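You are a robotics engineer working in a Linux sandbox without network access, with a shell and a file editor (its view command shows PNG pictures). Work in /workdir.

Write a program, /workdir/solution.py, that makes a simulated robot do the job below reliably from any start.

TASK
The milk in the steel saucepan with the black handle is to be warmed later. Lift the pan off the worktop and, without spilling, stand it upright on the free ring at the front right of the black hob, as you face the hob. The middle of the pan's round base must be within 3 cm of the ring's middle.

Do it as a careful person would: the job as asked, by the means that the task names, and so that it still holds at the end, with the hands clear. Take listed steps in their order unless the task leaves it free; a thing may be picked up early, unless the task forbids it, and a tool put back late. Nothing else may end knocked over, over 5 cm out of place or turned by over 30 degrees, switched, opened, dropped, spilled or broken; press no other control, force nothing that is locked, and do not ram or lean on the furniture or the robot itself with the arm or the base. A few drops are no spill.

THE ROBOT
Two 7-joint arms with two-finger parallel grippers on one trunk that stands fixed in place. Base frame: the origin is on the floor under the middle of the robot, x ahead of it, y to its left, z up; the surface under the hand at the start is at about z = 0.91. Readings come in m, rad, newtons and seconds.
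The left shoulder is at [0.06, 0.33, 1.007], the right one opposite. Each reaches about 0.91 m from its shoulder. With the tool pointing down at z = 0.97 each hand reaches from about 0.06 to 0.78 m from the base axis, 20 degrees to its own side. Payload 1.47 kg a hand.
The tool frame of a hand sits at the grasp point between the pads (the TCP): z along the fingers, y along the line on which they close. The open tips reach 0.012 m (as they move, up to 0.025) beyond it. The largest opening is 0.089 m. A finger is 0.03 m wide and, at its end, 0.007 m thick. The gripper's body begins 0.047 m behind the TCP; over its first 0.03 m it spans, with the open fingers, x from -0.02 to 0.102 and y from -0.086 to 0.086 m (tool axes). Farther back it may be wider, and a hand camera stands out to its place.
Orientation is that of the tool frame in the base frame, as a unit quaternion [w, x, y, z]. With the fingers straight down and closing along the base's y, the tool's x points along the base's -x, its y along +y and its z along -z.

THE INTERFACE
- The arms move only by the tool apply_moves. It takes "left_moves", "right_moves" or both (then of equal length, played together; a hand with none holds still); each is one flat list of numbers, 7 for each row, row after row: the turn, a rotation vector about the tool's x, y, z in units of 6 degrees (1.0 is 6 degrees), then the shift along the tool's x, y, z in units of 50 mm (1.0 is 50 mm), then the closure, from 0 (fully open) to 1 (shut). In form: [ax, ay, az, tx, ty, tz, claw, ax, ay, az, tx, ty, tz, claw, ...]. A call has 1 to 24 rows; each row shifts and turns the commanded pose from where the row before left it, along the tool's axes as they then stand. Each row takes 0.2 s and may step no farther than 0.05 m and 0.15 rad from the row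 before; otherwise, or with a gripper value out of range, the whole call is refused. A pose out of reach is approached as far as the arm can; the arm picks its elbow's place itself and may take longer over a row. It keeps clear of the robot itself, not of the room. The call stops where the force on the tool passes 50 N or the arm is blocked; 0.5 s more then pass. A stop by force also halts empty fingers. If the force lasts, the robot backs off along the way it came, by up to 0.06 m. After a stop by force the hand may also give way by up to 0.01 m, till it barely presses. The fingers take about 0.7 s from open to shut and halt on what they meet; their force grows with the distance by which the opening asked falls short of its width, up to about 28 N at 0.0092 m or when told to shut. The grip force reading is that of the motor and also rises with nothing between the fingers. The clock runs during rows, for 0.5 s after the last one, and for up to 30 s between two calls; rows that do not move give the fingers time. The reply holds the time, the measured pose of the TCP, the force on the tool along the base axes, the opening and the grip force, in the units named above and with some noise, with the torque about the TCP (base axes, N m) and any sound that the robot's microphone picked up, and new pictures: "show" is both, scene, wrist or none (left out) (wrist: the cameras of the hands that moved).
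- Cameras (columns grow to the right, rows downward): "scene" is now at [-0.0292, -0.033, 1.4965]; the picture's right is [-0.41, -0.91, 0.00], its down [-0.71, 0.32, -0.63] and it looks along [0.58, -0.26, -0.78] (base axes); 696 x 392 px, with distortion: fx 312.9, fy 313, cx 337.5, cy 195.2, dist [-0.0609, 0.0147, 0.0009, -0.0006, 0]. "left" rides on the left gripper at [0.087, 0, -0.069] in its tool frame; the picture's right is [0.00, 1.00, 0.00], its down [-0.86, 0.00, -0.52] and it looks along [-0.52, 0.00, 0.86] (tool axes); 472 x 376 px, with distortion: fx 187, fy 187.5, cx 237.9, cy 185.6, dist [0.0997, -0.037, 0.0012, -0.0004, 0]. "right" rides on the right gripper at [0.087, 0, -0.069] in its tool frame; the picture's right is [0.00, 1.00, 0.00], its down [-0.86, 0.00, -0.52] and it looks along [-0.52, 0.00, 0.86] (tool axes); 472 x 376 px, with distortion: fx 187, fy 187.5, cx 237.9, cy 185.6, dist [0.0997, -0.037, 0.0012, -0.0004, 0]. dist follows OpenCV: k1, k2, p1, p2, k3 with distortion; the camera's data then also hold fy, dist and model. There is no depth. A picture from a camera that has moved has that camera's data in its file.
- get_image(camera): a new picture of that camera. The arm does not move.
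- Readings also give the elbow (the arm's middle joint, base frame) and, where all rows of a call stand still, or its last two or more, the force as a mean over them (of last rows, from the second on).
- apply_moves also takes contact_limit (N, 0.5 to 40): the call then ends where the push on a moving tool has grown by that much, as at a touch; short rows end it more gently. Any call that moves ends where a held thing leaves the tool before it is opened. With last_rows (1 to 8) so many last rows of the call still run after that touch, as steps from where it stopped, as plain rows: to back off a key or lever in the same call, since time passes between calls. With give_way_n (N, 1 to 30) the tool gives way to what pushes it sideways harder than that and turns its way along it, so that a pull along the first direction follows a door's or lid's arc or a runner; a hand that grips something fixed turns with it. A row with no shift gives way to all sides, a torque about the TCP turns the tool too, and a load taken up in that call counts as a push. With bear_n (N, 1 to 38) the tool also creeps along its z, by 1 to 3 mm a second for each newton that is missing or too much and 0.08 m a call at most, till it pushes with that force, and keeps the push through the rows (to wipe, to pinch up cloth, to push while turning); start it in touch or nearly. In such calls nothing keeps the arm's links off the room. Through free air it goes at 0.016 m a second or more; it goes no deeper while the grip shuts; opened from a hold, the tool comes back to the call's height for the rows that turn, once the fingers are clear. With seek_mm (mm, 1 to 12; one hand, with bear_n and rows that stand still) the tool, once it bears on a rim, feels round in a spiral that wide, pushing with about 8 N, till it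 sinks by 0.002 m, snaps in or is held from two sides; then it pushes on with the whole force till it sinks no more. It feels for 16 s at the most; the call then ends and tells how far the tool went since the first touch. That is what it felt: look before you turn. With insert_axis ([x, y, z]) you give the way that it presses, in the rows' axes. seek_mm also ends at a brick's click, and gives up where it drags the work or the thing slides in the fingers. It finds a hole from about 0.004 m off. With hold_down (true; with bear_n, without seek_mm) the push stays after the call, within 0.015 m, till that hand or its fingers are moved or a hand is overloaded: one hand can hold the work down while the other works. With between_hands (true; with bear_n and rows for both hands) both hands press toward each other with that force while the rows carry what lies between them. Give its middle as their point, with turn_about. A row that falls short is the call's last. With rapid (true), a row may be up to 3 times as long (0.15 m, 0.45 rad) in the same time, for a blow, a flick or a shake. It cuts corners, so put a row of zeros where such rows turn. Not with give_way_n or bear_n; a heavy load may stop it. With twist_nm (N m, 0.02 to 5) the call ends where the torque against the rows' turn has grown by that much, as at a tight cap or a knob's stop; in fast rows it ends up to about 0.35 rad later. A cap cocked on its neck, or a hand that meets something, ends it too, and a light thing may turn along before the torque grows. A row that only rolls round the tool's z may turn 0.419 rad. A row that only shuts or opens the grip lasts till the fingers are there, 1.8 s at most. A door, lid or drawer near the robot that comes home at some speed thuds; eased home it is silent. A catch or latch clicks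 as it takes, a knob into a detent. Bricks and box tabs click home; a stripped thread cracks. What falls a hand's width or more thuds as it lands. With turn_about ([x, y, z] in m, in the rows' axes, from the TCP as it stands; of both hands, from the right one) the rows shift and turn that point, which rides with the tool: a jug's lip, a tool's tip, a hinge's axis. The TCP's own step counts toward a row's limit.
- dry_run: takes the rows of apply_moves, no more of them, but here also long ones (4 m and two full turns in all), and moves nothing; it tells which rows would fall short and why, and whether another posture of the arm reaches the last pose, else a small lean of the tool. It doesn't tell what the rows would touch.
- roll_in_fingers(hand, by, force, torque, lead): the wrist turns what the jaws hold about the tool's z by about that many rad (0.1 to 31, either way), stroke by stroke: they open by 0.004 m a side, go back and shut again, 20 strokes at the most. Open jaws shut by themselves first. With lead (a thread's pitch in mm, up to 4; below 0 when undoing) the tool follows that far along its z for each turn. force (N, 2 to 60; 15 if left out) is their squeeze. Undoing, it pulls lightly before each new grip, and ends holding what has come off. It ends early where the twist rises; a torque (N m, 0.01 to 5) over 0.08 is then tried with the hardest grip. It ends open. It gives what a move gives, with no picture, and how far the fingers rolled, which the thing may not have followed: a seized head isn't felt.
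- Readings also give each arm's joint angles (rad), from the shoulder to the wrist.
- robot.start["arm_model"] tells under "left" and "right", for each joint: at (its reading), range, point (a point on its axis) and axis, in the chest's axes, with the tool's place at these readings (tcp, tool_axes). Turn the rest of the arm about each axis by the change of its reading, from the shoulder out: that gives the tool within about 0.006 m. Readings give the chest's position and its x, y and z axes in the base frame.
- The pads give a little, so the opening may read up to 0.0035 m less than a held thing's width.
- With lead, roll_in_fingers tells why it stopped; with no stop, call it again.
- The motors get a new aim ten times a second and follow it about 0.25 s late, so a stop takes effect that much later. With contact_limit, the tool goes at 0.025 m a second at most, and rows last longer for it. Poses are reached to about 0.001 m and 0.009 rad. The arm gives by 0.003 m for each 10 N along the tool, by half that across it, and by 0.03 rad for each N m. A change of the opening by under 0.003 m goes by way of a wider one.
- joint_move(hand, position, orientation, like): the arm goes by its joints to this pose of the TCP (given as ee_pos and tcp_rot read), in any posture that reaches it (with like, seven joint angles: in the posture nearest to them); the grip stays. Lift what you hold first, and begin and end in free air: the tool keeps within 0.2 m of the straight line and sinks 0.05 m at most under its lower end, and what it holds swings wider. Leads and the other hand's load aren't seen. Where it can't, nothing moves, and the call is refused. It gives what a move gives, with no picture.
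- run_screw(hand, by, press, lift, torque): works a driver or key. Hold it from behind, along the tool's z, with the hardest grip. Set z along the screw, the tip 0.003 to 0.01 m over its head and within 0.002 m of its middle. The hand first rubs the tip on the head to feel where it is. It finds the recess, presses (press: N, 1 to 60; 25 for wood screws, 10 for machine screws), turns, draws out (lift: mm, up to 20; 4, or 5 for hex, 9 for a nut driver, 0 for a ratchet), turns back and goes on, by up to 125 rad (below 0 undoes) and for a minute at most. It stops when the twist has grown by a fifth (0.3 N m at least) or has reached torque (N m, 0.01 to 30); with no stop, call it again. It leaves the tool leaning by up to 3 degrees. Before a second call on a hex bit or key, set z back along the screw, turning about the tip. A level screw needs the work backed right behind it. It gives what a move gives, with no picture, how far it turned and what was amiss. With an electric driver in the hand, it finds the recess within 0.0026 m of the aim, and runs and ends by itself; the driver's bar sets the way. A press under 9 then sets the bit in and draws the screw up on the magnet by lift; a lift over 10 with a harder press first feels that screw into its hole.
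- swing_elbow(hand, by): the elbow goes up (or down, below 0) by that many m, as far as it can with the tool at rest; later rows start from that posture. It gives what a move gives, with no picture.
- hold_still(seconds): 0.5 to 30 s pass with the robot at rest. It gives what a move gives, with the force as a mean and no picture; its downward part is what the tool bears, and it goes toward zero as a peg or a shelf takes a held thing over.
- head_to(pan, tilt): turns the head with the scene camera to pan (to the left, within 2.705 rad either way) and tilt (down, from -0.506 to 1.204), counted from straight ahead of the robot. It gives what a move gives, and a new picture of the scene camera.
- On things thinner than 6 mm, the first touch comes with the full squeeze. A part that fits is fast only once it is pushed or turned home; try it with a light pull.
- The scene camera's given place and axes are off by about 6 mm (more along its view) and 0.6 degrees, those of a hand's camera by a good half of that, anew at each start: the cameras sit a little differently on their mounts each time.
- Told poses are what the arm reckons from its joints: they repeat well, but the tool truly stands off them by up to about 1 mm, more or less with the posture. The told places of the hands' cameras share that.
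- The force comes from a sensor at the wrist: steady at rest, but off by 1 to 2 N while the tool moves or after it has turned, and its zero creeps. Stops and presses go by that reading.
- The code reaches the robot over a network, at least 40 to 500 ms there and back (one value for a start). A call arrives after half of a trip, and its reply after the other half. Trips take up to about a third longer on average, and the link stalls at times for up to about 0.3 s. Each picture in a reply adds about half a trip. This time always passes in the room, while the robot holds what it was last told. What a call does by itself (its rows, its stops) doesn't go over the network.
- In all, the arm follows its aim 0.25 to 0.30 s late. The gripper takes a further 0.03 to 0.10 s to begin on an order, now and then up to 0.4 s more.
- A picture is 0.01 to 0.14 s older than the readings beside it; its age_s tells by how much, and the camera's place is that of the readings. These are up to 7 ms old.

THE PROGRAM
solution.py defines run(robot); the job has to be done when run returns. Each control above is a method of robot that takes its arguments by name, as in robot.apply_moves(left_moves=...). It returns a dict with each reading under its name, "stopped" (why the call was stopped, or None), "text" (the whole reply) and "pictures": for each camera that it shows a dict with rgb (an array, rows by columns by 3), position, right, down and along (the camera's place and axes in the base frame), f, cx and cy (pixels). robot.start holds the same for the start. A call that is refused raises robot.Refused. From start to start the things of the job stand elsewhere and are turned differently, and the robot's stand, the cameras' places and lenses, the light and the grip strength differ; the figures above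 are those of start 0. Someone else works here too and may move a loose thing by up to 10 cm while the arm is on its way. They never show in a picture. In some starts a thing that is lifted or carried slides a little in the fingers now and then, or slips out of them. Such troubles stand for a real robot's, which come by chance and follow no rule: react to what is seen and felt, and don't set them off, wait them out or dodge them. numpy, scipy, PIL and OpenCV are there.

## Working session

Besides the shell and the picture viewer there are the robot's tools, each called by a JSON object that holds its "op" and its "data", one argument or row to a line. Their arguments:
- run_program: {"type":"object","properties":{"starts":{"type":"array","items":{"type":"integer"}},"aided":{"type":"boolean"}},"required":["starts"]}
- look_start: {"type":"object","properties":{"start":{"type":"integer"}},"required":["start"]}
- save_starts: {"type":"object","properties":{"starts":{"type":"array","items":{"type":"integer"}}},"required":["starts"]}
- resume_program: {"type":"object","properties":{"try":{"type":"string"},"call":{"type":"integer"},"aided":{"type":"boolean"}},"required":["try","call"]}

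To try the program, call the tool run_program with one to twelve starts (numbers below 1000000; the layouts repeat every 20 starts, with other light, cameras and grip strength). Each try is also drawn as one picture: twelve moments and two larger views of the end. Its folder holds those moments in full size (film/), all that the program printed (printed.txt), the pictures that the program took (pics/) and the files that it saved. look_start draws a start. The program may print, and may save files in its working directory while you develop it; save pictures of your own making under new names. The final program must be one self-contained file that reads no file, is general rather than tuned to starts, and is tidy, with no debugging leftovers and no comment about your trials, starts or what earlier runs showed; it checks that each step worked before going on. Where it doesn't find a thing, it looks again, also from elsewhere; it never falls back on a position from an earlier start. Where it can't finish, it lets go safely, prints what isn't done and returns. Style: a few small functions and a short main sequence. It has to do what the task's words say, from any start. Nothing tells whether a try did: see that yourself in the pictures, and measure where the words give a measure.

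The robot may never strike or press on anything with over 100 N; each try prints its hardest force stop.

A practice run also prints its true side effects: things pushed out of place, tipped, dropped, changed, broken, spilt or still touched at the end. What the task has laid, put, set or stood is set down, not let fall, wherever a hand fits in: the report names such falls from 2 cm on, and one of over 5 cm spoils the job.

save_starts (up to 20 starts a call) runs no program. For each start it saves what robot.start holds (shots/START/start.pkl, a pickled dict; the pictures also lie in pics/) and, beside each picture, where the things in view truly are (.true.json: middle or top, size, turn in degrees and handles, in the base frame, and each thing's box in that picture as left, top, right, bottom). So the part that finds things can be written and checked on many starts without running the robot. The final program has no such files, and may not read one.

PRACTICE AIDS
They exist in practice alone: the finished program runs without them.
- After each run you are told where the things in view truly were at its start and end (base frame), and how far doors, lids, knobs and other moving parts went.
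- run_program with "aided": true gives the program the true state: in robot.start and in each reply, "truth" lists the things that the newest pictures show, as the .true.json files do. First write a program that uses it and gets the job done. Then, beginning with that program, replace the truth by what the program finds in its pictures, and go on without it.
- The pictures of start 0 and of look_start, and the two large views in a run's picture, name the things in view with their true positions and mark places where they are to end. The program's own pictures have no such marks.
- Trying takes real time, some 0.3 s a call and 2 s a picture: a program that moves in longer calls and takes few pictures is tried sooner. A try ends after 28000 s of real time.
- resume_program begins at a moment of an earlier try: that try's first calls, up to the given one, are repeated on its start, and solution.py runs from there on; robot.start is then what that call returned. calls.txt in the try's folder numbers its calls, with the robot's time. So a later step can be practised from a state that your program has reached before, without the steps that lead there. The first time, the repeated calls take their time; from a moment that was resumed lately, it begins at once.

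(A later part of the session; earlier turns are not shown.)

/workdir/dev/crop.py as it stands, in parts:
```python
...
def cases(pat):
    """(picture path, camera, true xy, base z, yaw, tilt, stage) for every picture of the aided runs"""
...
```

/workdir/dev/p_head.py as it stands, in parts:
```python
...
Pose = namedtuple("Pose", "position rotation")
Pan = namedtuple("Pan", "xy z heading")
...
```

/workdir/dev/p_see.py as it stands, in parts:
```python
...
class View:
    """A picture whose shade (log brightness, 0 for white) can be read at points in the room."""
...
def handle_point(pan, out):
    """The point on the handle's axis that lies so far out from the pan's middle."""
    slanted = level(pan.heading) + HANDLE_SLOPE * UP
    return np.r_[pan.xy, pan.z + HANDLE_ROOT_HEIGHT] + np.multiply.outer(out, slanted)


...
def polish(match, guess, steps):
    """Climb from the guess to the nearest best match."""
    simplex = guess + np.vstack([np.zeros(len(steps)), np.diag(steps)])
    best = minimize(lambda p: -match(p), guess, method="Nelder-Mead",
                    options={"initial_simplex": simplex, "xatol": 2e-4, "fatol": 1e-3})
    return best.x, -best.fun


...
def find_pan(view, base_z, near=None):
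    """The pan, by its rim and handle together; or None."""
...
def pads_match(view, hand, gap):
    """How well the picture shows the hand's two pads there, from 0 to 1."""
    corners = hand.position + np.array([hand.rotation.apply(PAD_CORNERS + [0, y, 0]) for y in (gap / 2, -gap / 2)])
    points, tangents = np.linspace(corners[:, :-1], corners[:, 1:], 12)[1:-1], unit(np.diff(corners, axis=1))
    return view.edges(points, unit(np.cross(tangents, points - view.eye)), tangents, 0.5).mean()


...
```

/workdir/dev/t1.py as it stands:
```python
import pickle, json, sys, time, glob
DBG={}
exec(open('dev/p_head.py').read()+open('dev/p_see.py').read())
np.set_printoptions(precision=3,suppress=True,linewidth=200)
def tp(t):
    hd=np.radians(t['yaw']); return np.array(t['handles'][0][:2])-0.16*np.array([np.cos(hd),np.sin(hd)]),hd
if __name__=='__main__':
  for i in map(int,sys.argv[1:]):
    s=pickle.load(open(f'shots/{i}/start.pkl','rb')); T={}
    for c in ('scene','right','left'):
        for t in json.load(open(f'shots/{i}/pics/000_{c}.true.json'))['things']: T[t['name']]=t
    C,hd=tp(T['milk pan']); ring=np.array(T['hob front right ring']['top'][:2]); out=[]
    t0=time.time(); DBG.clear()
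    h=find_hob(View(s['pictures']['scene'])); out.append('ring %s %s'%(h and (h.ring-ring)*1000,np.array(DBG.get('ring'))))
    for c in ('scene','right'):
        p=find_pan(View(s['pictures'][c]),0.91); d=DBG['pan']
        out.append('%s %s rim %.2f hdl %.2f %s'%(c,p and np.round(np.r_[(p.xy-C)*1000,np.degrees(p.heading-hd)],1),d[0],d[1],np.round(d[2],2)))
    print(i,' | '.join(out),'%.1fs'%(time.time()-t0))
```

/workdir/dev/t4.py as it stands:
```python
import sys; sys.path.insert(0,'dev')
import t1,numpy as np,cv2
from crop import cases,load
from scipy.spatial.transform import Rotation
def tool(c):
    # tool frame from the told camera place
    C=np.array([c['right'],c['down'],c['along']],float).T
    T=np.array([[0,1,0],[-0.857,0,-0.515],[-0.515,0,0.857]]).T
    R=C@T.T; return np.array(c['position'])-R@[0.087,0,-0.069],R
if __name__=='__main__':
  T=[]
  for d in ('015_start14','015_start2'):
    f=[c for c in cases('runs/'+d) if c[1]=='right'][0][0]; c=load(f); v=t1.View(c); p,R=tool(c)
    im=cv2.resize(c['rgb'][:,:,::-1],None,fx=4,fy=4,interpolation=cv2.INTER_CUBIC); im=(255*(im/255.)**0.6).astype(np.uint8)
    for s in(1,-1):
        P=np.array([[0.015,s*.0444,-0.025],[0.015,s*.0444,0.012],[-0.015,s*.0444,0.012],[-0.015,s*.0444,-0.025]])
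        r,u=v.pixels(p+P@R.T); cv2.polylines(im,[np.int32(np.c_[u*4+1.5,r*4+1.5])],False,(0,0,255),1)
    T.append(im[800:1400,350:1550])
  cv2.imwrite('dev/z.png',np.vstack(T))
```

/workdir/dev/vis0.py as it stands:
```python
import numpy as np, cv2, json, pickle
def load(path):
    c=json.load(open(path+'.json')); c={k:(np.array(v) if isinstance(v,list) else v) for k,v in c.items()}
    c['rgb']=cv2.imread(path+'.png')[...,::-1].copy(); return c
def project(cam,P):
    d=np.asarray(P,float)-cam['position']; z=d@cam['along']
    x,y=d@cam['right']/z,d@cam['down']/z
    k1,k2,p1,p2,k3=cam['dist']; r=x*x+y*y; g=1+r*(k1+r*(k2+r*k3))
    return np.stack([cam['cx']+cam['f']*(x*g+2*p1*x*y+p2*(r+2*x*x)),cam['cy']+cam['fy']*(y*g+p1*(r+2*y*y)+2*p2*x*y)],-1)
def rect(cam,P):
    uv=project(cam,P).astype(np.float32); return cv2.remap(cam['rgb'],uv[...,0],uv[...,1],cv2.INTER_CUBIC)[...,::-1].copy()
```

{"op": "run_program", "data": {
  "starts": [11,10,3,17,6,16,27,18,0,15],
  "aided": true
}}

```text
start 11: the program ran to its end; ended at 20 s after 12 calls; force stops 0; side effects: none; picture: runs/022_start11/film.png
truly, at the start (base frame, m): milk pan middle [0.536, -0.197, 0.959], turned -90.0 degrees; hob front right ring top [0.577, 0.129, 0.916], turned -90.0 degrees; hob four zone key middle [0.422, 0.146, 0.916], slid to -0.0 (shut 0.0, open 0.002); hob three zone key middle [0.422, 0.186, 0.916], slid to -0.0 (shut 0.0, open 0.002); hob two zone key middle [0.422, 0.226, 0.916], slid to -0.0 (shut 0.0, open 0.002); hob one zone key middle [0.422, 0.266, 0.916], slid to -0.0 (shut 0.0, open 0.002); hob plus key middle [0.422, 0.326, 0.916], slid to -0.0 (shut 0.0, open 0.002); oven temperature dial middle [0.315, 0.107, 0.816], turned to 0.0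 degrees (shut 0.0, open 260.0); hob minus key middle [0.422, 0.366, 0.916], slid to -0.0 (shut 0.0, open 0.002); hob power key middle [0.422, 0.406, 0.916], slid to -0.0 (shut 0.0, open 0.002); teaspoon middle [0.42, -0.35, 0.917], turned -80.0 degrees; mug middle [0.56, -0.418, 0.957], turned -90.0 degrees
truly, at the end (base frame, m): milk pan middle [0.536, -0.197, 0.959], turned -90.0 degrees; hob front right ring top [0.577, 0.129, 0.916], turned -90.0 degrees; teaspoon middle [0.42, -0.35, 0.917], turned -80.0 degrees; mug middle [0.56, -0.418, 0.957], turned -90.0 degrees; kettle switch middle [0.663, -0.388, 0.948], turned to 0.0 degrees (shut 0.0, open 14.0); kettle lid middle [0.76, -0.336, 1.125], turned to -0.0 degrees (shut 0.0, open 82.0); hob power key middle [0.422, 0.406, 0.916], slid to -0.0 (shut 0.0, open 0.002); lid middle [0.82, -0.14, 1.063], turned -90.0 degrees; kettle middle [0.76, -0.364, 1.024], turned -90.0 degrees; hob minus key middle [0.422, 0.366, 0.916], slid to -0.0 (shut 0.0, open 0.002); hob plus key middle [0.422, 0.326, 0.916], slid to -0.0 (shut 0.0, open 0.002); coffee jar middle [0.82, -0.14, 0.991], turned -90.0 degrees; kettle base middle [0.76, -0.332, 0.921], turned -90.0 degrees; hob four zone key middle [0.422, 0.146, 0.916], slid to -0.0 (shut 0.0, open 0.002); hob one zone key middle [0.422, 0.266, 0.916], slid to -0.0 (shut 0.0, open 0.002); oven mode dial middle [0.315, 0.447, 0.816], turned to 0.0 degrees (shut 0.0, open 270.0)
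truly, parts that move: hob four zone key slides from 0 (shut) to 2 (open) mm: -0 at the start, -0 to -0 on the way, -0 at the end; hob three zone key slides from 0 (shut) to 2 (open) mm: -0 at the start, -0 to -0 on the way, -0 at the end; hob two zone key slides from 0 (shut) to 2 (open) mm: -0 at the start, -0 to -0 on the way, -0 at the end; hob one zone key slides from 0 (shut) to 2 (open) mm: -0 at the start, -0 to -0 on the way, -0 at the end; hob plus key slides from 0 (shut) to 2 (open) mm: -0 at the start, -0 to -0 on the way, -0 at the end; oven temperature dial turns from 0 (shut) to 260 (open) degrees: 0 at the start, 0 to 0 on the way, 0 at the end; hob minus key slides from 0 (shut) to 2 (open) mm: -0 at the start, -0 to -0 on the way, -0 at the end; hob power key slides from 0 (shut) to 2 (open) mm: -0 at the start, -0 to -0 on the way, -0 at the end

start 10: the program ran to its end; ended at 19 s after 12 calls; force stops 0; side effects: none; picture: runs/022_start10/film.png
truly, at the start (base frame, m): milk pan middle [0.548, -0.165, 0.959], turned -90.0 degrees; hob front right ring top [0.577, 0.129, 0.916], turned -90.0 degrees; hob four zone key middle [0.422, 0.146, 0.916], slid to -0.0 (shut 0.0, open 0.002); hob three zone key middle [0.422, 0.186, 0.916], slid to -0.0 (shut 0.0, open 0.002); hob two zone key middle [0.422, 0.226, 0.916], slid to -0.0 (shut 0.0, open 0.002); hob one zone key middle [0.422, 0.266, 0.916], slid to -0.0 (shut 0.0, open 0.002); hob plus key middle [0.422, 0.326, 0.916], slid to -0.0 (shut 0.0, open 0.002); hob minus key middle [0.422, 0.366, 0.916], slid to -0.0 (shut 0.0, open 0.002); oven temperature dial middle [0.315, 0.107, 0.816], turned to 0.0 degrees (shut 0.0, open 260.0); hob power key middle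 [0.422, 0.406, 0.916], slid to -0.0 (shut 0.0, open 0.002); teaspoon middle [0.42, -0.35, 0.917], turned -80.0 degrees; mug middle [0.56, -0.418, 0.957], turned -90.0 degrees; oven mode dial middle [0.315, 0.447, 0.816], turned to 0.0 degrees (shut 0.0, open 270.0)
truly, at the end (base frame, m): milk pan middle [0.548, -0.165, 0.959], turned -90.0 degrees; hob front right ring top [0.577, 0.129, 0.916], turned -90.0 degrees; mug middle [0.56, -0.418, 0.957], turned -90.0 degrees; teaspoon middle [0.42, -0.35, 0.917], turned -80.0 degrees; lid middle [0.82, -0.14, 1.063], turned -90.0 degrees; kettle lid middle [0.76, -0.336, 1.125], turned to -0.0 degrees (shut 0.0, open 82.0); kettle switch middle [0.663, -0.388, 0.948], turned to 0.0 degrees (shut 0.0, open 14.0); coffee jar middle [0.82, -0.14, 0.991], turned -90.0 degrees; hob power key middle [0.422, 0.406, 0.916], slid to -0.0 (shut 0.0, open 0.002); kettle middle [0.76, -0.364, 1.024], turned -90.0 degrees; hob minus key middle [0.422, 0.366, 0.916], slid to -0.0 (shut 0.0, open 0.002); hob four zone key middle [0.422, 0.146, 0.916], slid to -0.0 (shut 0.0, open 0.002); kettle base middle [0.76, -0.332, 0.921], turned -90.0 degrees; hob plus key middle [0.422, 0.326, 0.916], slid to -0.0 (shut 0.0, open 0.002); hob three zone key middle [0.422, 0.186, 0.916], slid to -0.0 (shut 0.0, open 0.002); hob one zone key middle [0.422, 0.266, 0.916], slid to -0.0 (shut 0.0, open 0.002)
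truly, parts that move: hob four zone key slides from 0 (shut) to 2 (open) mm: -0 at the start, -0 to -0 on the way, -0 at the end; hob three zone key slides from 0 (shut) to 2 (open) mm: -0 at the start, -0 to -0 on the way, -0 at the end; hob two zone key slides from 0 (shut) to 2 (open) mm: -0 at the start, -0 to -0 on the way, -0 at the end; hob one zone key slides from 0 (shut) to 2 (open) mm: -0 at the start, -0 to -0 on the way, -0 at the end; hob plus key slides from 0 (shut) to 2 (open) mm: -0 at the start, -0 to -0 on the way, -0 at the end; hob minus key slides from 0 (shut) to 2 (open) mm: -0 at the start, -0 to -0 on the way, -0 at the end; oven temperature dial turns from 0 (shut) to 260 (open) degrees: 0 at the start, 0 to 0 on the way, 0 at the end; hob power key slides from 0 (shut) to 2 (open) mm: -0 at the start, -0 to -0 on the way, -0 at the end

start 3: the program ran to its end; ended at 19 s after 12 calls; force stops 0; side effects: none; picture: runs/022_start3/film.png
truly, at the start (base frame, m): milk pan middle [0.5, -0.167, 0.959], turned -90.0 degrees; hob front right ring top [0.527, 0.129, 0.916], turned -90.0 degrees; hob four zone key middle [0.372, 0.147, 0.916], slid to -0.0 (shut 0.0, open 0.002); hob three zone key middle [0.372, 0.187, 0.916], slid to -0.0 (shut 0.0, open 0.002); hob two zone key middle [0.372, 0.227, 0.916], slid to -0.0 (shut 0.0, open 0.002); hob one zone key middle [0.372, 0.267, 0.916], slid to -0.0 (shut 0.0, open 0.002); hob plus key middle [0.372, 0.327, 0.916], slid to -0.0 (shut 0.0, open 0.002); hob minus key middle [0.372, 0.367, 0.916], slid to -0.0 (shut 0.0, open 0.002); oven temperature dial middle [0.265, 0.107, 0.816], turned to 0.0 degrees (shut 0.0, open 260.0); hob power key middle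 [0.372, 0.407, 0.916], slid to -0.0 (shut 0.0, open 0.002); teaspoon middle [0.37, -0.35, 0.917], turned -80.0 degrees; mug middle [0.51, -0.418, 0.957], turned -90.0 degrees; kettle lid middle [0.71, -0.336, 1.125], turned to -0.0 degrees (shut 0.0, open 82.0); lid middle [0.77, -0.14, 1.063], turned -90.0 degrees; kettle switch middle [0.613, -0.388, 0.948], turned to 0.0 degrees (shut 0.0, open 14.0)
truly, at the end (base frame, m): milk pan middle [0.5, -0.167, 0.959], turned -90.0 degrees; hob front right ring top [0.527, 0.129, 0.916], turned -90.0 degrees; teaspoon middle [0.37, -0.35, 0.917], turned -80.0 degrees; mug middle [0.51, -0.418, 0.957], turned -90.0 degrees; kettle lid middle [0.71, -0.336, 1.125], turned to -0.0 degrees (shut 0.0, open 82.0); kettle switch middle [0.613, -0.388, 0.948], turned to 0.0 degrees (shut 0.0, open 14.0); hob power key middle [0.372, 0.407, 0.916], slid to -0.0 (shut 0.0, open 0.002); lid middle [0.77, -0.14, 1.063], turned -90.0 degrees; hob minus key middle [0.372, 0.367, 0.916], slid to -0.0 (shut 0.0, open 0.002); kettle middle [0.71, -0.364, 1.024], turned -90.0 degrees; coffee jar middle [0.77, -0.14, 0.991], turned -90.0 degrees; hob plus key middle [0.372, 0.327, 0.916], slid to -0.0 (shut 0.0, open 0.002); kettle base middle [0.71, -0.332, 0.921], turned -90.0 degrees; hob four zone key middle [0.372, 0.147, 0.916], slid to -0.0 (shut 0.0, open 0.002); hob one zone key middle [0.372, 0.267, 0.916], slid to -0.0 (shut 0.0, open 0.002); hob three zone key middle [0.372, 0.187, 0.916], slid to -0.0 (shut 0.0, open 0.002)
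truly, parts that move: hob four zone key slides from 0 (shut) to 2 (open) mm: -0 at the start, -0 to -0 on the way, -0 at the end; hob three zone key slides from 0 (shut) to 2 (open) mm: -0 at the start, -0 to -0 on the way, -0 at the end; hob two zone key slides from 0 (shut) to 2 (open) mm: -0 at the start, -0 to -0 on the way, -0 at the end; hob one zone key slides from 0 (shut) to 2 (open) mm: -0 at the start, -0 to -0 on the way, -0 at the end; hob plus key slides from 0 (shut) to 2 (open) mm: -0 at the start, -0 to -0 on the way, -0 at the end; hob minus key slides from 0 (shut) to 2 (open) mm: -0 at the start, -0 to -0 on the way, -0 at the end; oven temperature dial turns from 0 (shut) to 260 (open) degrees: 0 at the start, 0 to 0 on the way, 0 at the end; hob power key slides from 0 (shut) to 2 (open) mm: -0 at the start, -0 to -0 on the way, -0 at the end

start 17: the program ran to its end; ended at 21 s after 12 calls; force stops 0; side effects: none; picture: runs/022_start17/film.png
truly, at the start (base frame, m): milk pan middle [0.591, -0.165, 0.959], turned -90.0 degrees; hob front right ring top [0.627, 0.129, 0.916], turned -90.0 degrees; hob three zone key middle [0.472, 0.186, 0.916], slid to -0.0 (shut 0.0, open 0.002); hob four zone key middle [0.472, 0.146, 0.916], slid to -0.0 (shut 0.0, open 0.002); hob two zone key middle [0.472, 0.226, 0.916], slid to -0.0 (shut 0.0, open 0.002); hob one zone key middle [0.472, 0.266, 0.916], slid to -0.0 (shut 0.0, open 0.002); hob plus key middle [0.472, 0.326, 0.916], slid to -0.0 (shut 0.0, open 0.002); hob minus key middle [0.472, 0.366, 0.916], slid to -0.0 (shut 0.0, open 0.002); oven temperature dial middle [0.365, 0.107, 0.816], turned to 0.0 degrees (shut 0.0, open 260.0); hob power key middle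 [0.472, 0.406, 0.916], slid to -0.0 (shut 0.0, open 0.002); teaspoon middle [0.47, -0.35, 0.917], turned -80.0 degrees; oven mode dial middle [0.365, 0.447, 0.816], turned to 0.0 degrees (shut 0.0, open 270.0); mug middle [0.61, -0.418, 0.957], turned -90.0 degrees
truly, at the end (base frame, m): milk pan middle [0.591, -0.165, 0.959], turned -90.0 degrees; hob front right ring top [0.627, 0.129, 0.916], turned -90.0 degrees; teaspoon middle [0.47, -0.35, 0.917], turned -80.0 degrees; mug middle [0.61, -0.418, 0.957], turned -90.0 degrees; kettle lid middle [0.81, -0.336, 1.125], turned to -0.0 degrees (shut 0.0, open 82.0); lid middle [0.87, -0.14, 1.063], turned -90.0 degrees; kettle switch middle [0.713, -0.388, 0.948], turned to 0.0 degrees (shut 0.0, open 14.0); coffee jar middle [0.87, -0.14, 0.991], turned -90.0 degrees; kettle middle [0.81, -0.364, 1.024], turned -90.0 degrees; hob four zone key middle [0.472, 0.146, 0.916], slid to -0.0 (shut 0.0, open 0.002); hob power key middle [0.472, 0.406, 0.916], slid to -0.0 (shut 0.0, open 0.002); kettle base middle [0.81, -0.332, 0.921], turned -90.0 degrees; hob minus key middle [0.472, 0.366, 0.916], slid to -0.0 (shut 0.0, open 0.002); hob plus key middle [0.472, 0.326, 0.916], slid to -0.0 (shut 0.0, open 0.002); hob three zone key middle [0.472, 0.186, 0.916], slid to -0.0 (shut 0.0, open 0.002); oven mode dial middle [0.365, 0.447, 0.816], turned to 0.0 degrees (shut 0.0, open 270.0)
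truly, parts that move: hob three zone key slides from 0 (shut) to 2 (open) mm: -0 at the start, -0 to -0 on the way, -0 at the end; hob four zone key slides from 0 (shut) to 2 (open) mm: -0 at the start, -0 to -0 on the way, -0 at the end; hob two zone key slides from 0 (shut) to 2 (open) mm: -0 at the start, -0 to -0 on the way, -0 at the end; hob one zone key slides from 0 (shut) to 2 (open) mm: -0 at the start, -0 to -0 on the way, -0 at the end; hob plus key slides from 0 (shut) to 2 (open) mm: -0 at the start, -0 to -0 on the way, -0 at the end; hob minus key slides from 0 (shut) to 2 (open) mm: -0 at the start, -0 to -0 on the way, -0 at the end; oven temperature dial turns from 0 (shut) to 260 (open) degrees: 0 at the start, 0 to 0 on the way, 0 at the end; hob power key slides from 0 (shut) to 2 (open) mm: -0 at the start, -0 to -0 on the way, -0 at the end

start 6: the program ran to its end; ended at 18 s after 12 calls; force stops 0; side effects: none; picture: runs/022_start6/film.png
truly, at the start (base frame, m): milk pan middle [0.493, -0.234, 0.959], turned -90.0 degrees; hob front right ring top [0.527, 0.079, 0.916], turned -90.0 degrees; hob four zone key middle [0.372, 0.097, 0.916], slid to -0.0 (shut 0.0, open 0.002); hob three zone key middle [0.372, 0.137, 0.916], slid to -0.0 (shut 0.0, open 0.002); hob two zone key middle [0.372, 0.177, 0.916], slid to -0.0 (shut 0.0, open 0.002); hob one zone key middle [0.372, 0.217, 0.916], slid to -0.0 (shut 0.0, open 0.002); hob plus key middle [0.372, 0.277, 0.916], slid to -0.0 (shut 0.0, open 0.002); teaspoon middle [0.37, -0.4, 0.917], turned -80.0 degrees; hob minus key middle [0.372, 0.317, 0.916], slid to -0.0 (shut 0.0, open 0.002); oven temperature dial middle [0.265, 0.057, 0.816], turned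 to 0.0 degrees (shut 0.0, open 260.0); hob power key middle [0.372, 0.357, 0.916], slid to -0.0 (shut 0.0, open 0.002); mug middle [0.51, -0.468, 0.957], turned -90.0 degrees; lid middle [0.77, -0.19, 1.063], turned -90.0 degrees
truly, at the end (base frame, m): milk pan middle [0.493, -0.234, 0.959], turned -90.0 degrees; hob front right ring top [0.527, 0.079, 0.916], turned -90.0 degrees; teaspoon middle [0.37, -0.4, 0.917], turned -80.0 degrees; mug middle [0.51, -0.468, 0.957], turned -90.0 degrees; kettle lid middle [0.71, -0.386, 1.125], turned to -0.0 degrees (shut 0.0, open 82.0); kettle switch middle [0.613, -0.438, 0.948], turned to 0.0 degrees (shut 0.0, open 14.0); lid middle [0.77, -0.19, 1.063], turned -90.0 degrees; hob power key middle [0.372, 0.357, 0.916], slid to -0.0 (shut 0.0, open 0.002); kettle middle [0.71, -0.414, 1.024], turned -90.0 degrees; coffee jar middle [0.77, -0.19, 0.991], turned -90.0 degrees; hob minus key middle [0.372, 0.317, 0.916], slid to -0.0 (shut 0.0, open 0.002); kettle base middle [0.71, -0.382, 0.921], turned -90.0 degrees; hob four zone key middle [0.372, 0.097, 0.916], slid to -0.0 (shut 0.0, open 0.002); hob plus key middle [0.372, 0.277, 0.916], slid to -0.0 (shut 0.0, open 0.002); hob three zone key middle [0.372, 0.137, 0.916], slid to -0.0 (shut 0.0, open 0.002); oven mode dial middle [0.265, 0.397, 0.816], turned to 0.0 degrees (shut 0.0, open 270.0)
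truly, parts that move: hob four zone key slides from 0 (shut) to 2 (open) mm: -0 at the start, -0 to -0 on the way, -0 at the end; hob three zone key slides from 0 (shut) to 2 (open) mm: -0 at the start, -0 to -0 on the way, -0 at the end; hob two zone key slides from 0 (shut) to 2 (open) mm: -0 at the start, -0 to -0 on the way, -0 at the end; hob one zone key slides from 0 (shut) to 2 (open) mm: -0 at the start, -0 to -0 on the way, -0 at the end; hob plus key slides from 0 (shut) to 2 (open) mm: -0 at the start, -0 to -0 on the way, -0 at the end; hob minus key slides from 0 (shut) to 2 (open) mm: -0 at the start, -0 to -0 on the way, -0 at the end; oven temperature dial turns from 0 (shut) to 260 (open) degrees: 0 at the start, 0 to 0 on the way, 0 at the end; hob power key slides from 0 (shut) to 2 (open) mm: -0 at the start, -0 to -0 on the way, -0 at the end

start 16: the program ran to its end; ended at 18 s after 12 calls; force stops 0; side effects: none; picture: runs/022_start16/film.png
truly, at the start (base frame, m): milk pan middle [0.488, -0.195, 0.959], turned -90.0 degrees; hob front right ring top [0.527, 0.129, 0.916], turned -90.0 degrees; hob four zone key middle [0.372, 0.147, 0.916], slid to -0.0 (shut 0.0, open 0.002); hob three zone key middle [0.372, 0.187, 0.916], slid to -0.0 (shut 0.0, open 0.002); hob two zone key middle [0.372, 0.227, 0.916], slid to -0.0 (shut 0.0, open 0.002); hob one zone key middle [0.372, 0.267, 0.916], slid to -0.0 (shut 0.0, open 0.002); hob plus key middle [0.372, 0.327, 0.916], slid to -0.0 (shut 0.0, open 0.002); teaspoon middle [0.37, -0.35, 0.917], turned -80.0 degrees; hob minus key middle [0.372, 0.367, 0.916], slid to -0.0 (shut 0.0, open 0.002); hob power key middle [0.372, 0.407, 0.916], slid to -0.0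 (shut 0.0, open 0.002); mug middle [0.51, -0.418, 0.957], turned -90.0 degrees; oven temperature dial middle [0.265, 0.107, 0.816], turned to 0.0 degrees (shut 0.0, open 260.0); lid middle [0.77, -0.14, 1.063], turned -90.0 degrees; kettle middle [0.71, -0.364, 1.024], turned -90.0 degrees; coffee jar middle [0.77, -0.14, 0.991], turned -90.0 degrees; oven mode dial middle [0.265, 0.447, 0.816], turned to 0.0 degrees (shut 0.0, open 270.0)
truly, at the end (base frame, m): milk pan middle [0.488, -0.195, 0.959], turned -90.0 degrees; hob front right ring top [0.527, 0.129, 0.916], turned -90.0 degrees; teaspoon middle [0.37, -0.35, 0.917], turned -80.0 degrees; mug middle [0.51, -0.418, 0.957], turned -90.0 degrees; kettle lid middle [0.71, -0.336, 1.125], turned to -0.0 degrees (shut 0.0, open 82.0); kettle switch middle [0.613, -0.388, 0.948], turned to 0.0 degrees (shut 0.0, open 14.0); hob power key middle [0.372, 0.407, 0.916], slid to -0.0 (shut 0.0, open 0.002); lid middle [0.77, -0.14, 1.063], turned -90.0 degrees; hob minus key middle [0.372, 0.367, 0.916], slid to -0.0 (shut 0.0, open 0.002); kettle middle [0.71, -0.364, 1.024], turned -90.0 degrees; coffee jar middle [0.77, -0.14, 0.991], turned -90.0 degrees; hob plus key middle [0.372, 0.327, 0.916], slid to -0.0 (shut 0.0, open 0.002); kettle base middle [0.71, -0.332, 0.921], turned -90.0 degrees; hob four zone key middle [0.372, 0.147, 0.916], slid to -0.0 (shut 0.0, open 0.002); hob one zone key middle [0.372, 0.267, 0.916], slid to -0.0 (shut 0.0, open 0.002); oven mode dial middle [0.265, 0.447, 0.816], turned to 0.0 degrees (shut 0.0, open 270.0)
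truly, parts that move: hob four zone key slides from 0 (shut) to 2 (open) mm: -0 at the start, -0 to -0 on the way, -0 at the end; hob three zone key slides from 0 (shut) to 2 (open) mm: -0 at the start, -0 to -0 on the way, -0 at the end; hob two zone key slides from 0 (shut) to 2 (open) mm: -0 at the start, -0 to -0 on the way, -0 at the end; hob one zone key slides from 0 (shut) to 2 (open) mm: -0 at the start, -0 to -0 on the way, -0 at the end; hob plus key slides from 0 (shut) to 2 (open) mm: -0 at the start, -0 to -0 on the way, -0 at the end; hob minus key slides from 0 (shut) to 2 (open) mm: -0 at the start, -0 to -0 on the way, -0 at the end; hob power key slides from 0 (shut) to 2 (open) mm: -0 at the start, -0 to -0 on the way, -0 at the end; oven temperature dial turns from 0 (shut) to 260 (open) degrees: 0 at the start, 0 to 0 on the way, 0 at the end

start 27: the program ran to its end; ended at 18 s after 12 calls; force stops 0; side effects: none; picture: runs/022_start27/film.png
truly, at the start (base frame, m): milk pan middle [0.588, -0.116, 0.959], turned -90.0 degrees; hob front right ring top [0.627, 0.179, 0.916], turned -90.0 degrees; hob four zone key middle [0.472, 0.196, 0.916], slid to -0.0 (shut 0.0, open 0.002); hob three zone key middle [0.472, 0.236, 0.916], slid to -0.0 (shut 0.0, open 0.002); hob two zone key middle [0.472, 0.276, 0.916], slid to -0.0 (shut 0.0, open 0.002); hob one zone key middle [0.472, 0.316, 0.916], slid to -0.0 (shut 0.0, open 0.002); oven temperature dial middle [0.365, 0.157, 0.816], turned to 0.0 degrees (shut 0.0, open 260.0); hob plus key middle [0.472, 0.376, 0.916], slid to -0.0 (shut 0.0, open 0.002); hob minus key middle [0.472, 0.416, 0.916], slid to -0.0 (shut 0.0, open 0.002); teaspoon middle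 [0.47, -0.3, 0.917], turned -80.0 degrees; hob power key middle [0.472, 0.456, 0.916], slid to -0.0 (shut 0.0, open 0.002); mug middle [0.61, -0.368, 0.957], turned -90.0 degrees; oven mode dial middle [0.365, 0.497, 0.816], turned to 0.0 degrees (shut 0.0, open 270.0)
truly, at the end (base frame, m): milk pan middle [0.588, -0.116, 0.959], turned -90.0 degrees; hob front right ring top [0.627, 0.179, 0.916], turned -90.0 degrees; teaspoon middle [0.47, -0.3, 0.917], turned -80.0 degrees; mug middle [0.61, -0.368, 0.957], turned -90.0 degrees; kettle lid middle [0.81, -0.286, 1.125], turned to -0.0 degrees (shut 0.0, open 82.0); lid middle [0.87, -0.09, 1.063], turned -90.0 degrees; kettle switch middle [0.713, -0.338, 0.948], turned to 0.0 degrees (shut 0.0, open 14.0); hob four zone key middle [0.472, 0.196, 0.916], slid to -0.0 (shut 0.0, open 0.002); coffee jar middle [0.87, -0.09, 0.991], turned -90.0 degrees; hob power key middle [0.472, 0.456, 0.916], slid to -0.0 (shut 0.0, open 0.002); kettle middle [0.81, -0.314, 1.024], turned -90.0 degrees; hob minus key middle [0.472, 0.416, 0.916], slid to -0.0 (shut 0.0, open 0.002); hob plus key middle [0.472, 0.376, 0.916], slid to -0.0 (shut 0.0, open 0.002); kettle base middle [0.81, -0.282, 0.921], turned -90.0 degrees; hob three zone key middle [0.472, 0.236, 0.916], slid to -0.0 (shut 0.0, open 0.002); hob one zone key middle [0.472, 0.316, 0.916], slid to -0.0 (shut 0.0, open 0.002)
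truly, parts that move: hob four zone key slides from 0 (shut) to 2 (open) mm: -0 at the start, -0 to -0 on the way, -0 at the end; hob three zone key slides from 0 (shut) to 2 (open) mm: -0 at the start, -0 to -0 on the way, -0 at the end; hob two zone key slides from 0 (shut) to 2 (open) mm: -0 at the start, -0 to -0 on the way, -0 at the end; hob one zone key slides from 0 (shut) to 2 (open) mm: -0 at the start, -0 to -0 on the way, -0 at the end; oven temperature dial turns from 0 (shut) to 260 (open) degrees: 0 at the start, 0 to 0 on the way, 0 at the end; hob plus key slides from 0 (shut) to 2 (open) mm: -0 at the start, -0 to -0 on the way, -0 at the end; hob minus key slides from 0 (shut) to 2 (open) mm: -0 at the start, -0 to -0 on the way, -0 at the end; hob power key slides from 0 (shut) to 2 (open) mm: -0 at the start, -0 to -0 on the way, -0 at the end

start 18: the program ran to its end; ended at 21 s after 12 calls; force stops 0; side effects: none; picture: runs/022_start18/film.png
truly, at the start (base frame, m): milk pan middle [0.633, -0.227, 0.959], turned -90.0 degrees; hob front right ring top [0.627, 0.079, 0.916], turned -90.0 degrees; hob three zone key middle [0.472, 0.136, 0.916], slid to -0.0 (shut 0.0, open 0.002); hob two zone key middle [0.472, 0.176, 0.916], slid to -0.0 (shut 0.0, open 0.002); hob four zone key middle [0.472, 0.096, 0.916], slid to -0.0 (shut 0.0, open 0.002); hob one zone key middle [0.472, 0.216, 0.916], slid to -0.0 (shut 0.0, open 0.002); hob plus key middle [0.472, 0.276, 0.916], slid to -0.0 (shut 0.0, open 0.002); hob minus key middle [0.472, 0.316, 0.916], slid to -0.0 (shut 0.0, open 0.002); hob power key middle [0.472, 0.356, 0.916], slid to -0.0 (shut 0.0, open 0.002); oven temperature dial middle [0.365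, 0.057, 0.816], turned to 0.0 degrees (shut 0.0, open 260.0); teaspoon middle [0.47, -0.4, 0.917], turned -80.0 degrees
truly, at the end (base frame, m): milk pan middle [0.633, -0.227, 0.959], turned -90.0 degrees; hob front right ring top [0.627, 0.079, 0.916], turned -90.0 degrees; kettle lid middle [0.81, -0.386, 1.125], turned to -0.0 degrees (shut 0.0, open 82.0); mug middle [0.61, -0.468, 0.957], turned -90.0 degrees; lid middle [0.87, -0.19, 1.063], turned -90.0 degrees; kettle switch middle [0.713, -0.438, 0.948], turned to 0.0 degrees (shut 0.0, open 14.0); teaspoon middle [0.47, -0.4, 0.917], turned -80.0 degrees; kettle middle [0.81, -0.414, 1.024], turned -90.0 degrees; coffee jar middle [0.87, -0.19, 0.991], turned -90.0 degrees; kettle base middle [0.81, -0.382, 0.921], turned -90.0 degrees; hob power key middle [0.472, 0.356, 0.916], slid to -0.0 (shut 0.0, open 0.002); hob four zone key middle [0.472, 0.096, 0.916], slid to -0.0 (shut 0.0, open 0.002); hob minus key middle [0.472, 0.316, 0.916], slid to -0.0 (shut 0.0, open 0.002); kettle base plug middle [0.974, -0.32, 1.06], turned -90.0 degrees; kettle base cord middle [0.941, -0.331, 0.946]; hob plus key middle [0.472, 0.276, 0.916], slid to -0.0 (shut 0.0, open 0.002)
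truly, parts that move: hob three zone key slides from 0 (shut) to 2 (open) mm: -0 at the start, -0 to -0 on the way, -0 at the end; hob two zone key slides from 0 (shut) to 2 (open) mm: -0 at the start, -0 to -0 on the way, -0 at the end; hob four zone key slides from 0 (shut) to 2 (open) mm: -0 at the start, -0 to -0 on the way, -0 at the end; hob one zone key slides from 0 (shut) to 2 (open) mm: -0 at the start, -0 to -0 on the way, -0 at the end; hob plus key slides from 0 (shut) to 2 (open) mm: -0 at the start, -0 to -0 on the way, -0 at the end; hob minus key slides from 0 (shut) to 2 (open) mm: -0 at the start, -0 to -0 on the way, -0 at the end; hob power key slides from 0 (shut) to 2 (open) mm: -0 at the start, -0 to -0 on the way, -0 at the end; oven temperature dial turns from 0 (shut) to 260 (open) degrees: 0 at the start, 0 to 0 on the way, 0 at the end

start 0: the program ran to its end; ended at 19 s after 12 calls; force stops 0; side effects: none; picture: runs/022_start0/film.png
truly, at the start (base frame, m): milk pan middle [0.537, -0.252, 0.959], turned -90.0 degrees; hob front right ring top [0.577, 0.079, 0.916], turned -90.0 degrees; hob three zone key middle [0.422, 0.136, 0.916], slid to -0.0 (shut 0.0, open 0.002); hob four zone key middle [0.422, 0.096, 0.916], slid to -0.0 (shut 0.0, open 0.002); hob two zone key middle [0.422, 0.176, 0.916], slid to -0.0 (shut 0.0, open 0.002); hob one zone key middle [0.422, 0.216, 0.916], slid to -0.0 (shut 0.0, open 0.002); hob plus key middle [0.422, 0.276, 0.916], slid to -0.0 (shut 0.0, open 0.002); hob minus key middle [0.422, 0.316, 0.916], slid to -0.0 (shut 0.0, open 0.002); teaspoon middle [0.42, -0.4, 0.917], turned -80.0 degrees; hob power key middle [0.422, 0.356, 0.916], slid to -0.0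 (shut 0.0, open 0.002); oven temperature dial middle [0.315, 0.057, 0.816], turned to 0.0 degrees (shut 0.0, open 260.0); mug middle [0.56, -0.468, 0.957], turned -90.0 degrees; kettle lid middle [0.76, -0.386, 1.125], turned to -0.0 degrees (shut 0.0, open 82.0); kettle switch middle [0.663, -0.438, 0.948], turned to 0.0 degrees (shut 0.0, open 14.0); lid middle [0.82, -0.19, 1.063], turned -90.0 degrees; kettle middle [0.76, -0.414, 1.024], turned -90.0 degrees
truly, at the end (base frame, m): milk pan middle [0.537, -0.252, 0.959], turned -90.0 degrees; hob front right ring top [0.577, 0.079, 0.916], turned -90.0 degrees; teaspoon middle [0.42, -0.4, 0.917], turned -80.0 degrees; mug middle [0.56, -0.468, 0.957], turned -90.0 degrees; kettle switch middle [0.663, -0.438, 0.948], turned to 0.0 degrees (shut 0.0, open 14.0); kettle lid middle [0.76, -0.386, 1.125], turned to -0.0 degrees (shut 0.0, open 82.0); kettle middle [0.76, -0.414, 1.024], turned -90.0 degrees; lid middle [0.82, -0.19, 1.063], turned -90.0 degrees; hob power key middle [0.422, 0.356, 0.916], slid to -0.0 (shut 0.0, open 0.002); kettle base middle [0.76, -0.382, 0.921], turned -90.0 degrees; coffee jar middle [0.82, -0.19, 0.991], turned -90.0 degrees; hob minus key middle [0.422, 0.316, 0.916], slid to -0.0 (shut 0.0, open 0.002); hob four zone key middle [0.422, 0.096, 0.916], slid to -0.0 (shut 0.0, open 0.002); hob plus key middle [0.422, 0.276, 0.916], slid to -0.0 (shut 0.0, open 0.002); oven mode dial middle [0.315, 0.397, 0.816], turned to 0.0 degrees (shut 0.0, open 270.0); hob three zone key middle [0.422, 0.136, 0.916], slid to -0.0 (shut 0.0, open 0.002)
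truly, parts that move: hob three zone key slides from 0 (shut) to 2 (open) mm: -0 at the start, -0 to -0 on the way, -0 at the end; hob four zone key slides from 0 (shut) to 2 (open) mm: -0 at the start, -0 to -0 on the way, -0 at the end; hob two zone key slides from 0 (shut) to 2 (open) mm: -0 at the start, -0 to -0 on the way, -0 at the end; hob one zone key slides from 0 (shut) to 2 (open) mm: -0 at the start, -0 to -0 on the way, -0 at the end; hob plus key slides from 0 (shut) to 2 (open) mm: -0 at the start, -0 to -0 on the way, -0 at the end; hob minus key slides from 0 (shut) to 2 (open) mm: -0 at the start, -0 to -0 on the way, -0 at the end; hob power key slides from 0 (shut) to 2 (open) mm: -0 at the start, -0 to -0 on the way, -0 at the end; oven temperature dial turns from 0 (shut) to 260 (open) degrees: 0 at the start, 0 to 0 on the way, 0 at the end

start 15: the program ran to its end; ended at 18 s after 12 calls; force stops 0; side effects: none; picture: runs/022_start15/film.png
truly, at the start (base frame, m): milk pan middle [0.523, -0.188, 0.959], turned -90.0 degrees; hob front right ring top [0.527, 0.129, 0.916], turned -90.0 degrees; hob four zone key middle [0.372, 0.147, 0.916], slid to -0.0 (shut 0.0, open 0.002); hob three zone key middle [0.372, 0.187, 0.916], slid to -0.0 (shut 0.0, open 0.002); hob two zone key middle [0.372, 0.227, 0.916], slid to -0.0 (shut 0.0, open 0.002); hob one zone key middle [0.372, 0.267, 0.916], slid to -0.0 (shut 0.0, open 0.002); hob plus key middle [0.372, 0.327, 0.916], slid to -0.0 (shut 0.0, open 0.002); hob minus key middle [0.372, 0.367, 0.916], slid to -0.0 (shut 0.0, open 0.002); hob power key middle [0.372, 0.407, 0.916], slid to -0.0 (shut 0.0, open 0.002); teaspoon middle [0.37, -0.35, 0.917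], turned -80.0 degrees; oven temperature dial middle [0.265, 0.107, 0.816], turned to 0.0 degrees (shut 0.0, open 260.0); mug middle [0.51, -0.418, 0.957], turned -90.0 degrees; kettle lid middle [0.71, -0.336, 1.125], turned to -0.0 degrees (shut 0.0, open 82.0); lid middle [0.77, -0.14, 1.063], turned -90.0 degrees; kettle switch middle [0.613, -0.388, 0.948], turned to 0.0 degrees (shut 0.0, open 14.0); coffee jar middle [0.77, -0.14, 0.991], turned -90.0 degrees
truly, at the end (base frame, m): milk pan middle [0.523, -0.188, 0.959], turned -90.0 degrees; hob front right ring top [0.527, 0.129, 0.916], turned -90.0 degrees; mug middle [0.51, -0.418, 0.957], turned -90.0 degrees; kettle lid middle [0.71, -0.336, 1.125], turned to -0.0 degrees (shut 0.0, open 82.0); teaspoon middle [0.37, -0.35, 0.917], turned -80.0 degrees; lid middle [0.77, -0.14, 1.063], turned -90.0 degrees; kettle switch middle [0.613, -0.388, 0.948], turned to 0.0 degrees (shut 0.0, open 14.0); kettle middle [0.71, -0.364, 1.024], turned -90.0 degrees; coffee jar middle [0.77, -0.14, 0.991], turned -90.0 degrees; hob power key middle [0.372, 0.407, 0.916], slid to -0.0 (shut 0.0, open 0.002); hob minus key middle [0.372, 0.367, 0.916], slid to -0.0 (shut 0.0, open 0.002); kettle base middle [0.71, -0.332, 0.921], turned -90.0 degrees; hob plus key middle [0.372, 0.327, 0.916], slid to -0.0 (shut 0.0, open 0.002); hob one zone key middle [0.372, 0.267, 0.916], slid to -0.0 (shut 0.0, open 0.002); hob four zone key middle [0.372, 0.147, 0.916], slid to -0.0 (shut 0.0, open 0.002); kettle base plug middle [0.874, -0.27, 1.06], turned -90.0 degrees
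truly, parts that move: hob four zone key slides from 0 (shut) to 2 (open) mm: -0 at the start, -0 to -0 on the way, -0 at the end; hob three zone key slides from 0 (shut) to 2 (open) mm: -0 at the start, -0 to -0 on the way, -0 at the end; hob two zone key slides from 0 (shut) to 2 (open) mm: -0 at the start, -0 to -0 on the way, -0 at the end; hob one zone key slides from 0 (shut) to 2 (open) mm: -0 at the start, -0 to -0 on the way, -0 at the end; hob plus key slides from 0 (shut) to 2 (open) mm: -0 at the start, -0 to -0 on the way, -0 at the end; hob minus key slides from 0 (shut) to 2 (open) mm: -0 at the start, -0 to -0 on the way, -0 at the end; hob power key slides from 0 (shut) to 2 (open) mm: -0 at the start, -0 to -0 on the way, -0 at the end; oven temperature dial turns from 0 (shut) to 260 (open) degrees: 0 at the start, 0 to 0 on the way, 0 at the end
```

```bash
cd /workdir; cat > dev/t9.py <<'E'
import sys,time; sys.path.insert(0,'dev')
from t1 import *
from t4 import tool
from crop import cases,load
from multiprocessing import Pool
def calib(pic):
    p0,R=tool(pic); hand=Pose(p0,Rotation.from_matrix(R)); v=View(pic)
    m=lambda s: pads_match(v,Pose(hand.position-R@s,hand.rotation),0.0888)
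    G=np.array(list(product(np.linspace(-0.009,0.009,13),repeat=3))); sc=np.array([m(g) for g in G])
    s,b=polish(m,G[sc.argmax()],[0.001]*3)
    far=np.linalg.norm(G-s,axis=1)>0.006
    return R@s,np.r_[s*1e3,b,b-sc[far].max()]
def one(d):
    C=[c for c in cases(d) if c[1]=='right']; other=load(C[0][0]); f,cam,xy,z,yaw,tilt,st=C[1]; pic=load(f); out=[]
    for img in (pic['rgb'],np.maximum(pic['rgb'],other['rgb'])):
        s,info=calib({**pic,'rgb':img}); p=find_pan(View({**pic,'position':np.array(pic['position'])+s}),0.91,xy)
        out.append(np.r_[info,(handle_point(p,0.118)-handle_point(Pan(xy,0.91,yaw),0.118))[:2]*1e3])
    return d,out,np.hstack([x[170:376,:,::-1] for x in (other['rgb'],pic['rgb'],img)])
out=Pool(2).map(one,sorted(glob.glob(sys.argv[1]))); np.set_printoptions(precision=2)
for d,o,_ in out: print(d[5:].ljust(12),*o)
cv2.imwrite('dev/z.png',np.vstack([o[2] for o in out[:4]]))
E
python3 dev/t9.py 'runs/022_*'
```

```text
022_start0   [-1.81 -0.61  5.94  0.64  0.09  0.33 -0.67] [-1.73 -0.66  5.82  0.67  0.31  0.27 -0.66]
022_start10  [ 2.03 -1.2  -0.31  0.61  0.2  -1.85 -0.49] [ 1.67 -1.21 -0.37  0.66  0.32 -1.82 -0.87]
022_start11  [ 2.96  1.59 -1.81  0.54  0.09  0.16 -1.21] [ 2.98  1.58 -1.69  0.65  0.3   0.15 -1.12]
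022_start15  [ 2.85  3.26 -4.5   0.62  0.2  -0.58 -3.24] [ 3.8   3.23 -4.05  0.63  0.29 -0.79 -2.27]
022_start16  [-4.79 -1.11  5.22  0.62  0.15 -1.92 -2.38] [-4.91 -1.18  5.18  0.68  0.29 -1.98 -2.53]
022_start17  [-4.52 -2.31  0.82  0.57  0.08 -0.37 -1.06] [-4.26 -2.27  1.12  0.67  0.3  -0.29 -0.98]
022_start18  [ 0.07  0.63  2.7   0.67  0.25  0.13 -3.28] [ 0.33  0.67  2.65  0.68  0.33 -0.27 -3.44]
022_start27  [-5.85 -3.98  3.61  0.59  0.11  0.45 -0.27] [-5.59 -3.94  3.42  0.69  0.31  0.51 -0.12]
022_start3   [ 1.34  2.56 -6.91  0.54  0.1  -0.45 -1.49] [ 1.48  2.59 -6.26  0.64  0.3  -0.49 -1.18]
022_start6   [-0.45  0.48 -3.11  0.58  0.1  -2.93 -0.94] [-0.08  0.52 -2.86  0.65  0.3  -2.11 -0.47]
```

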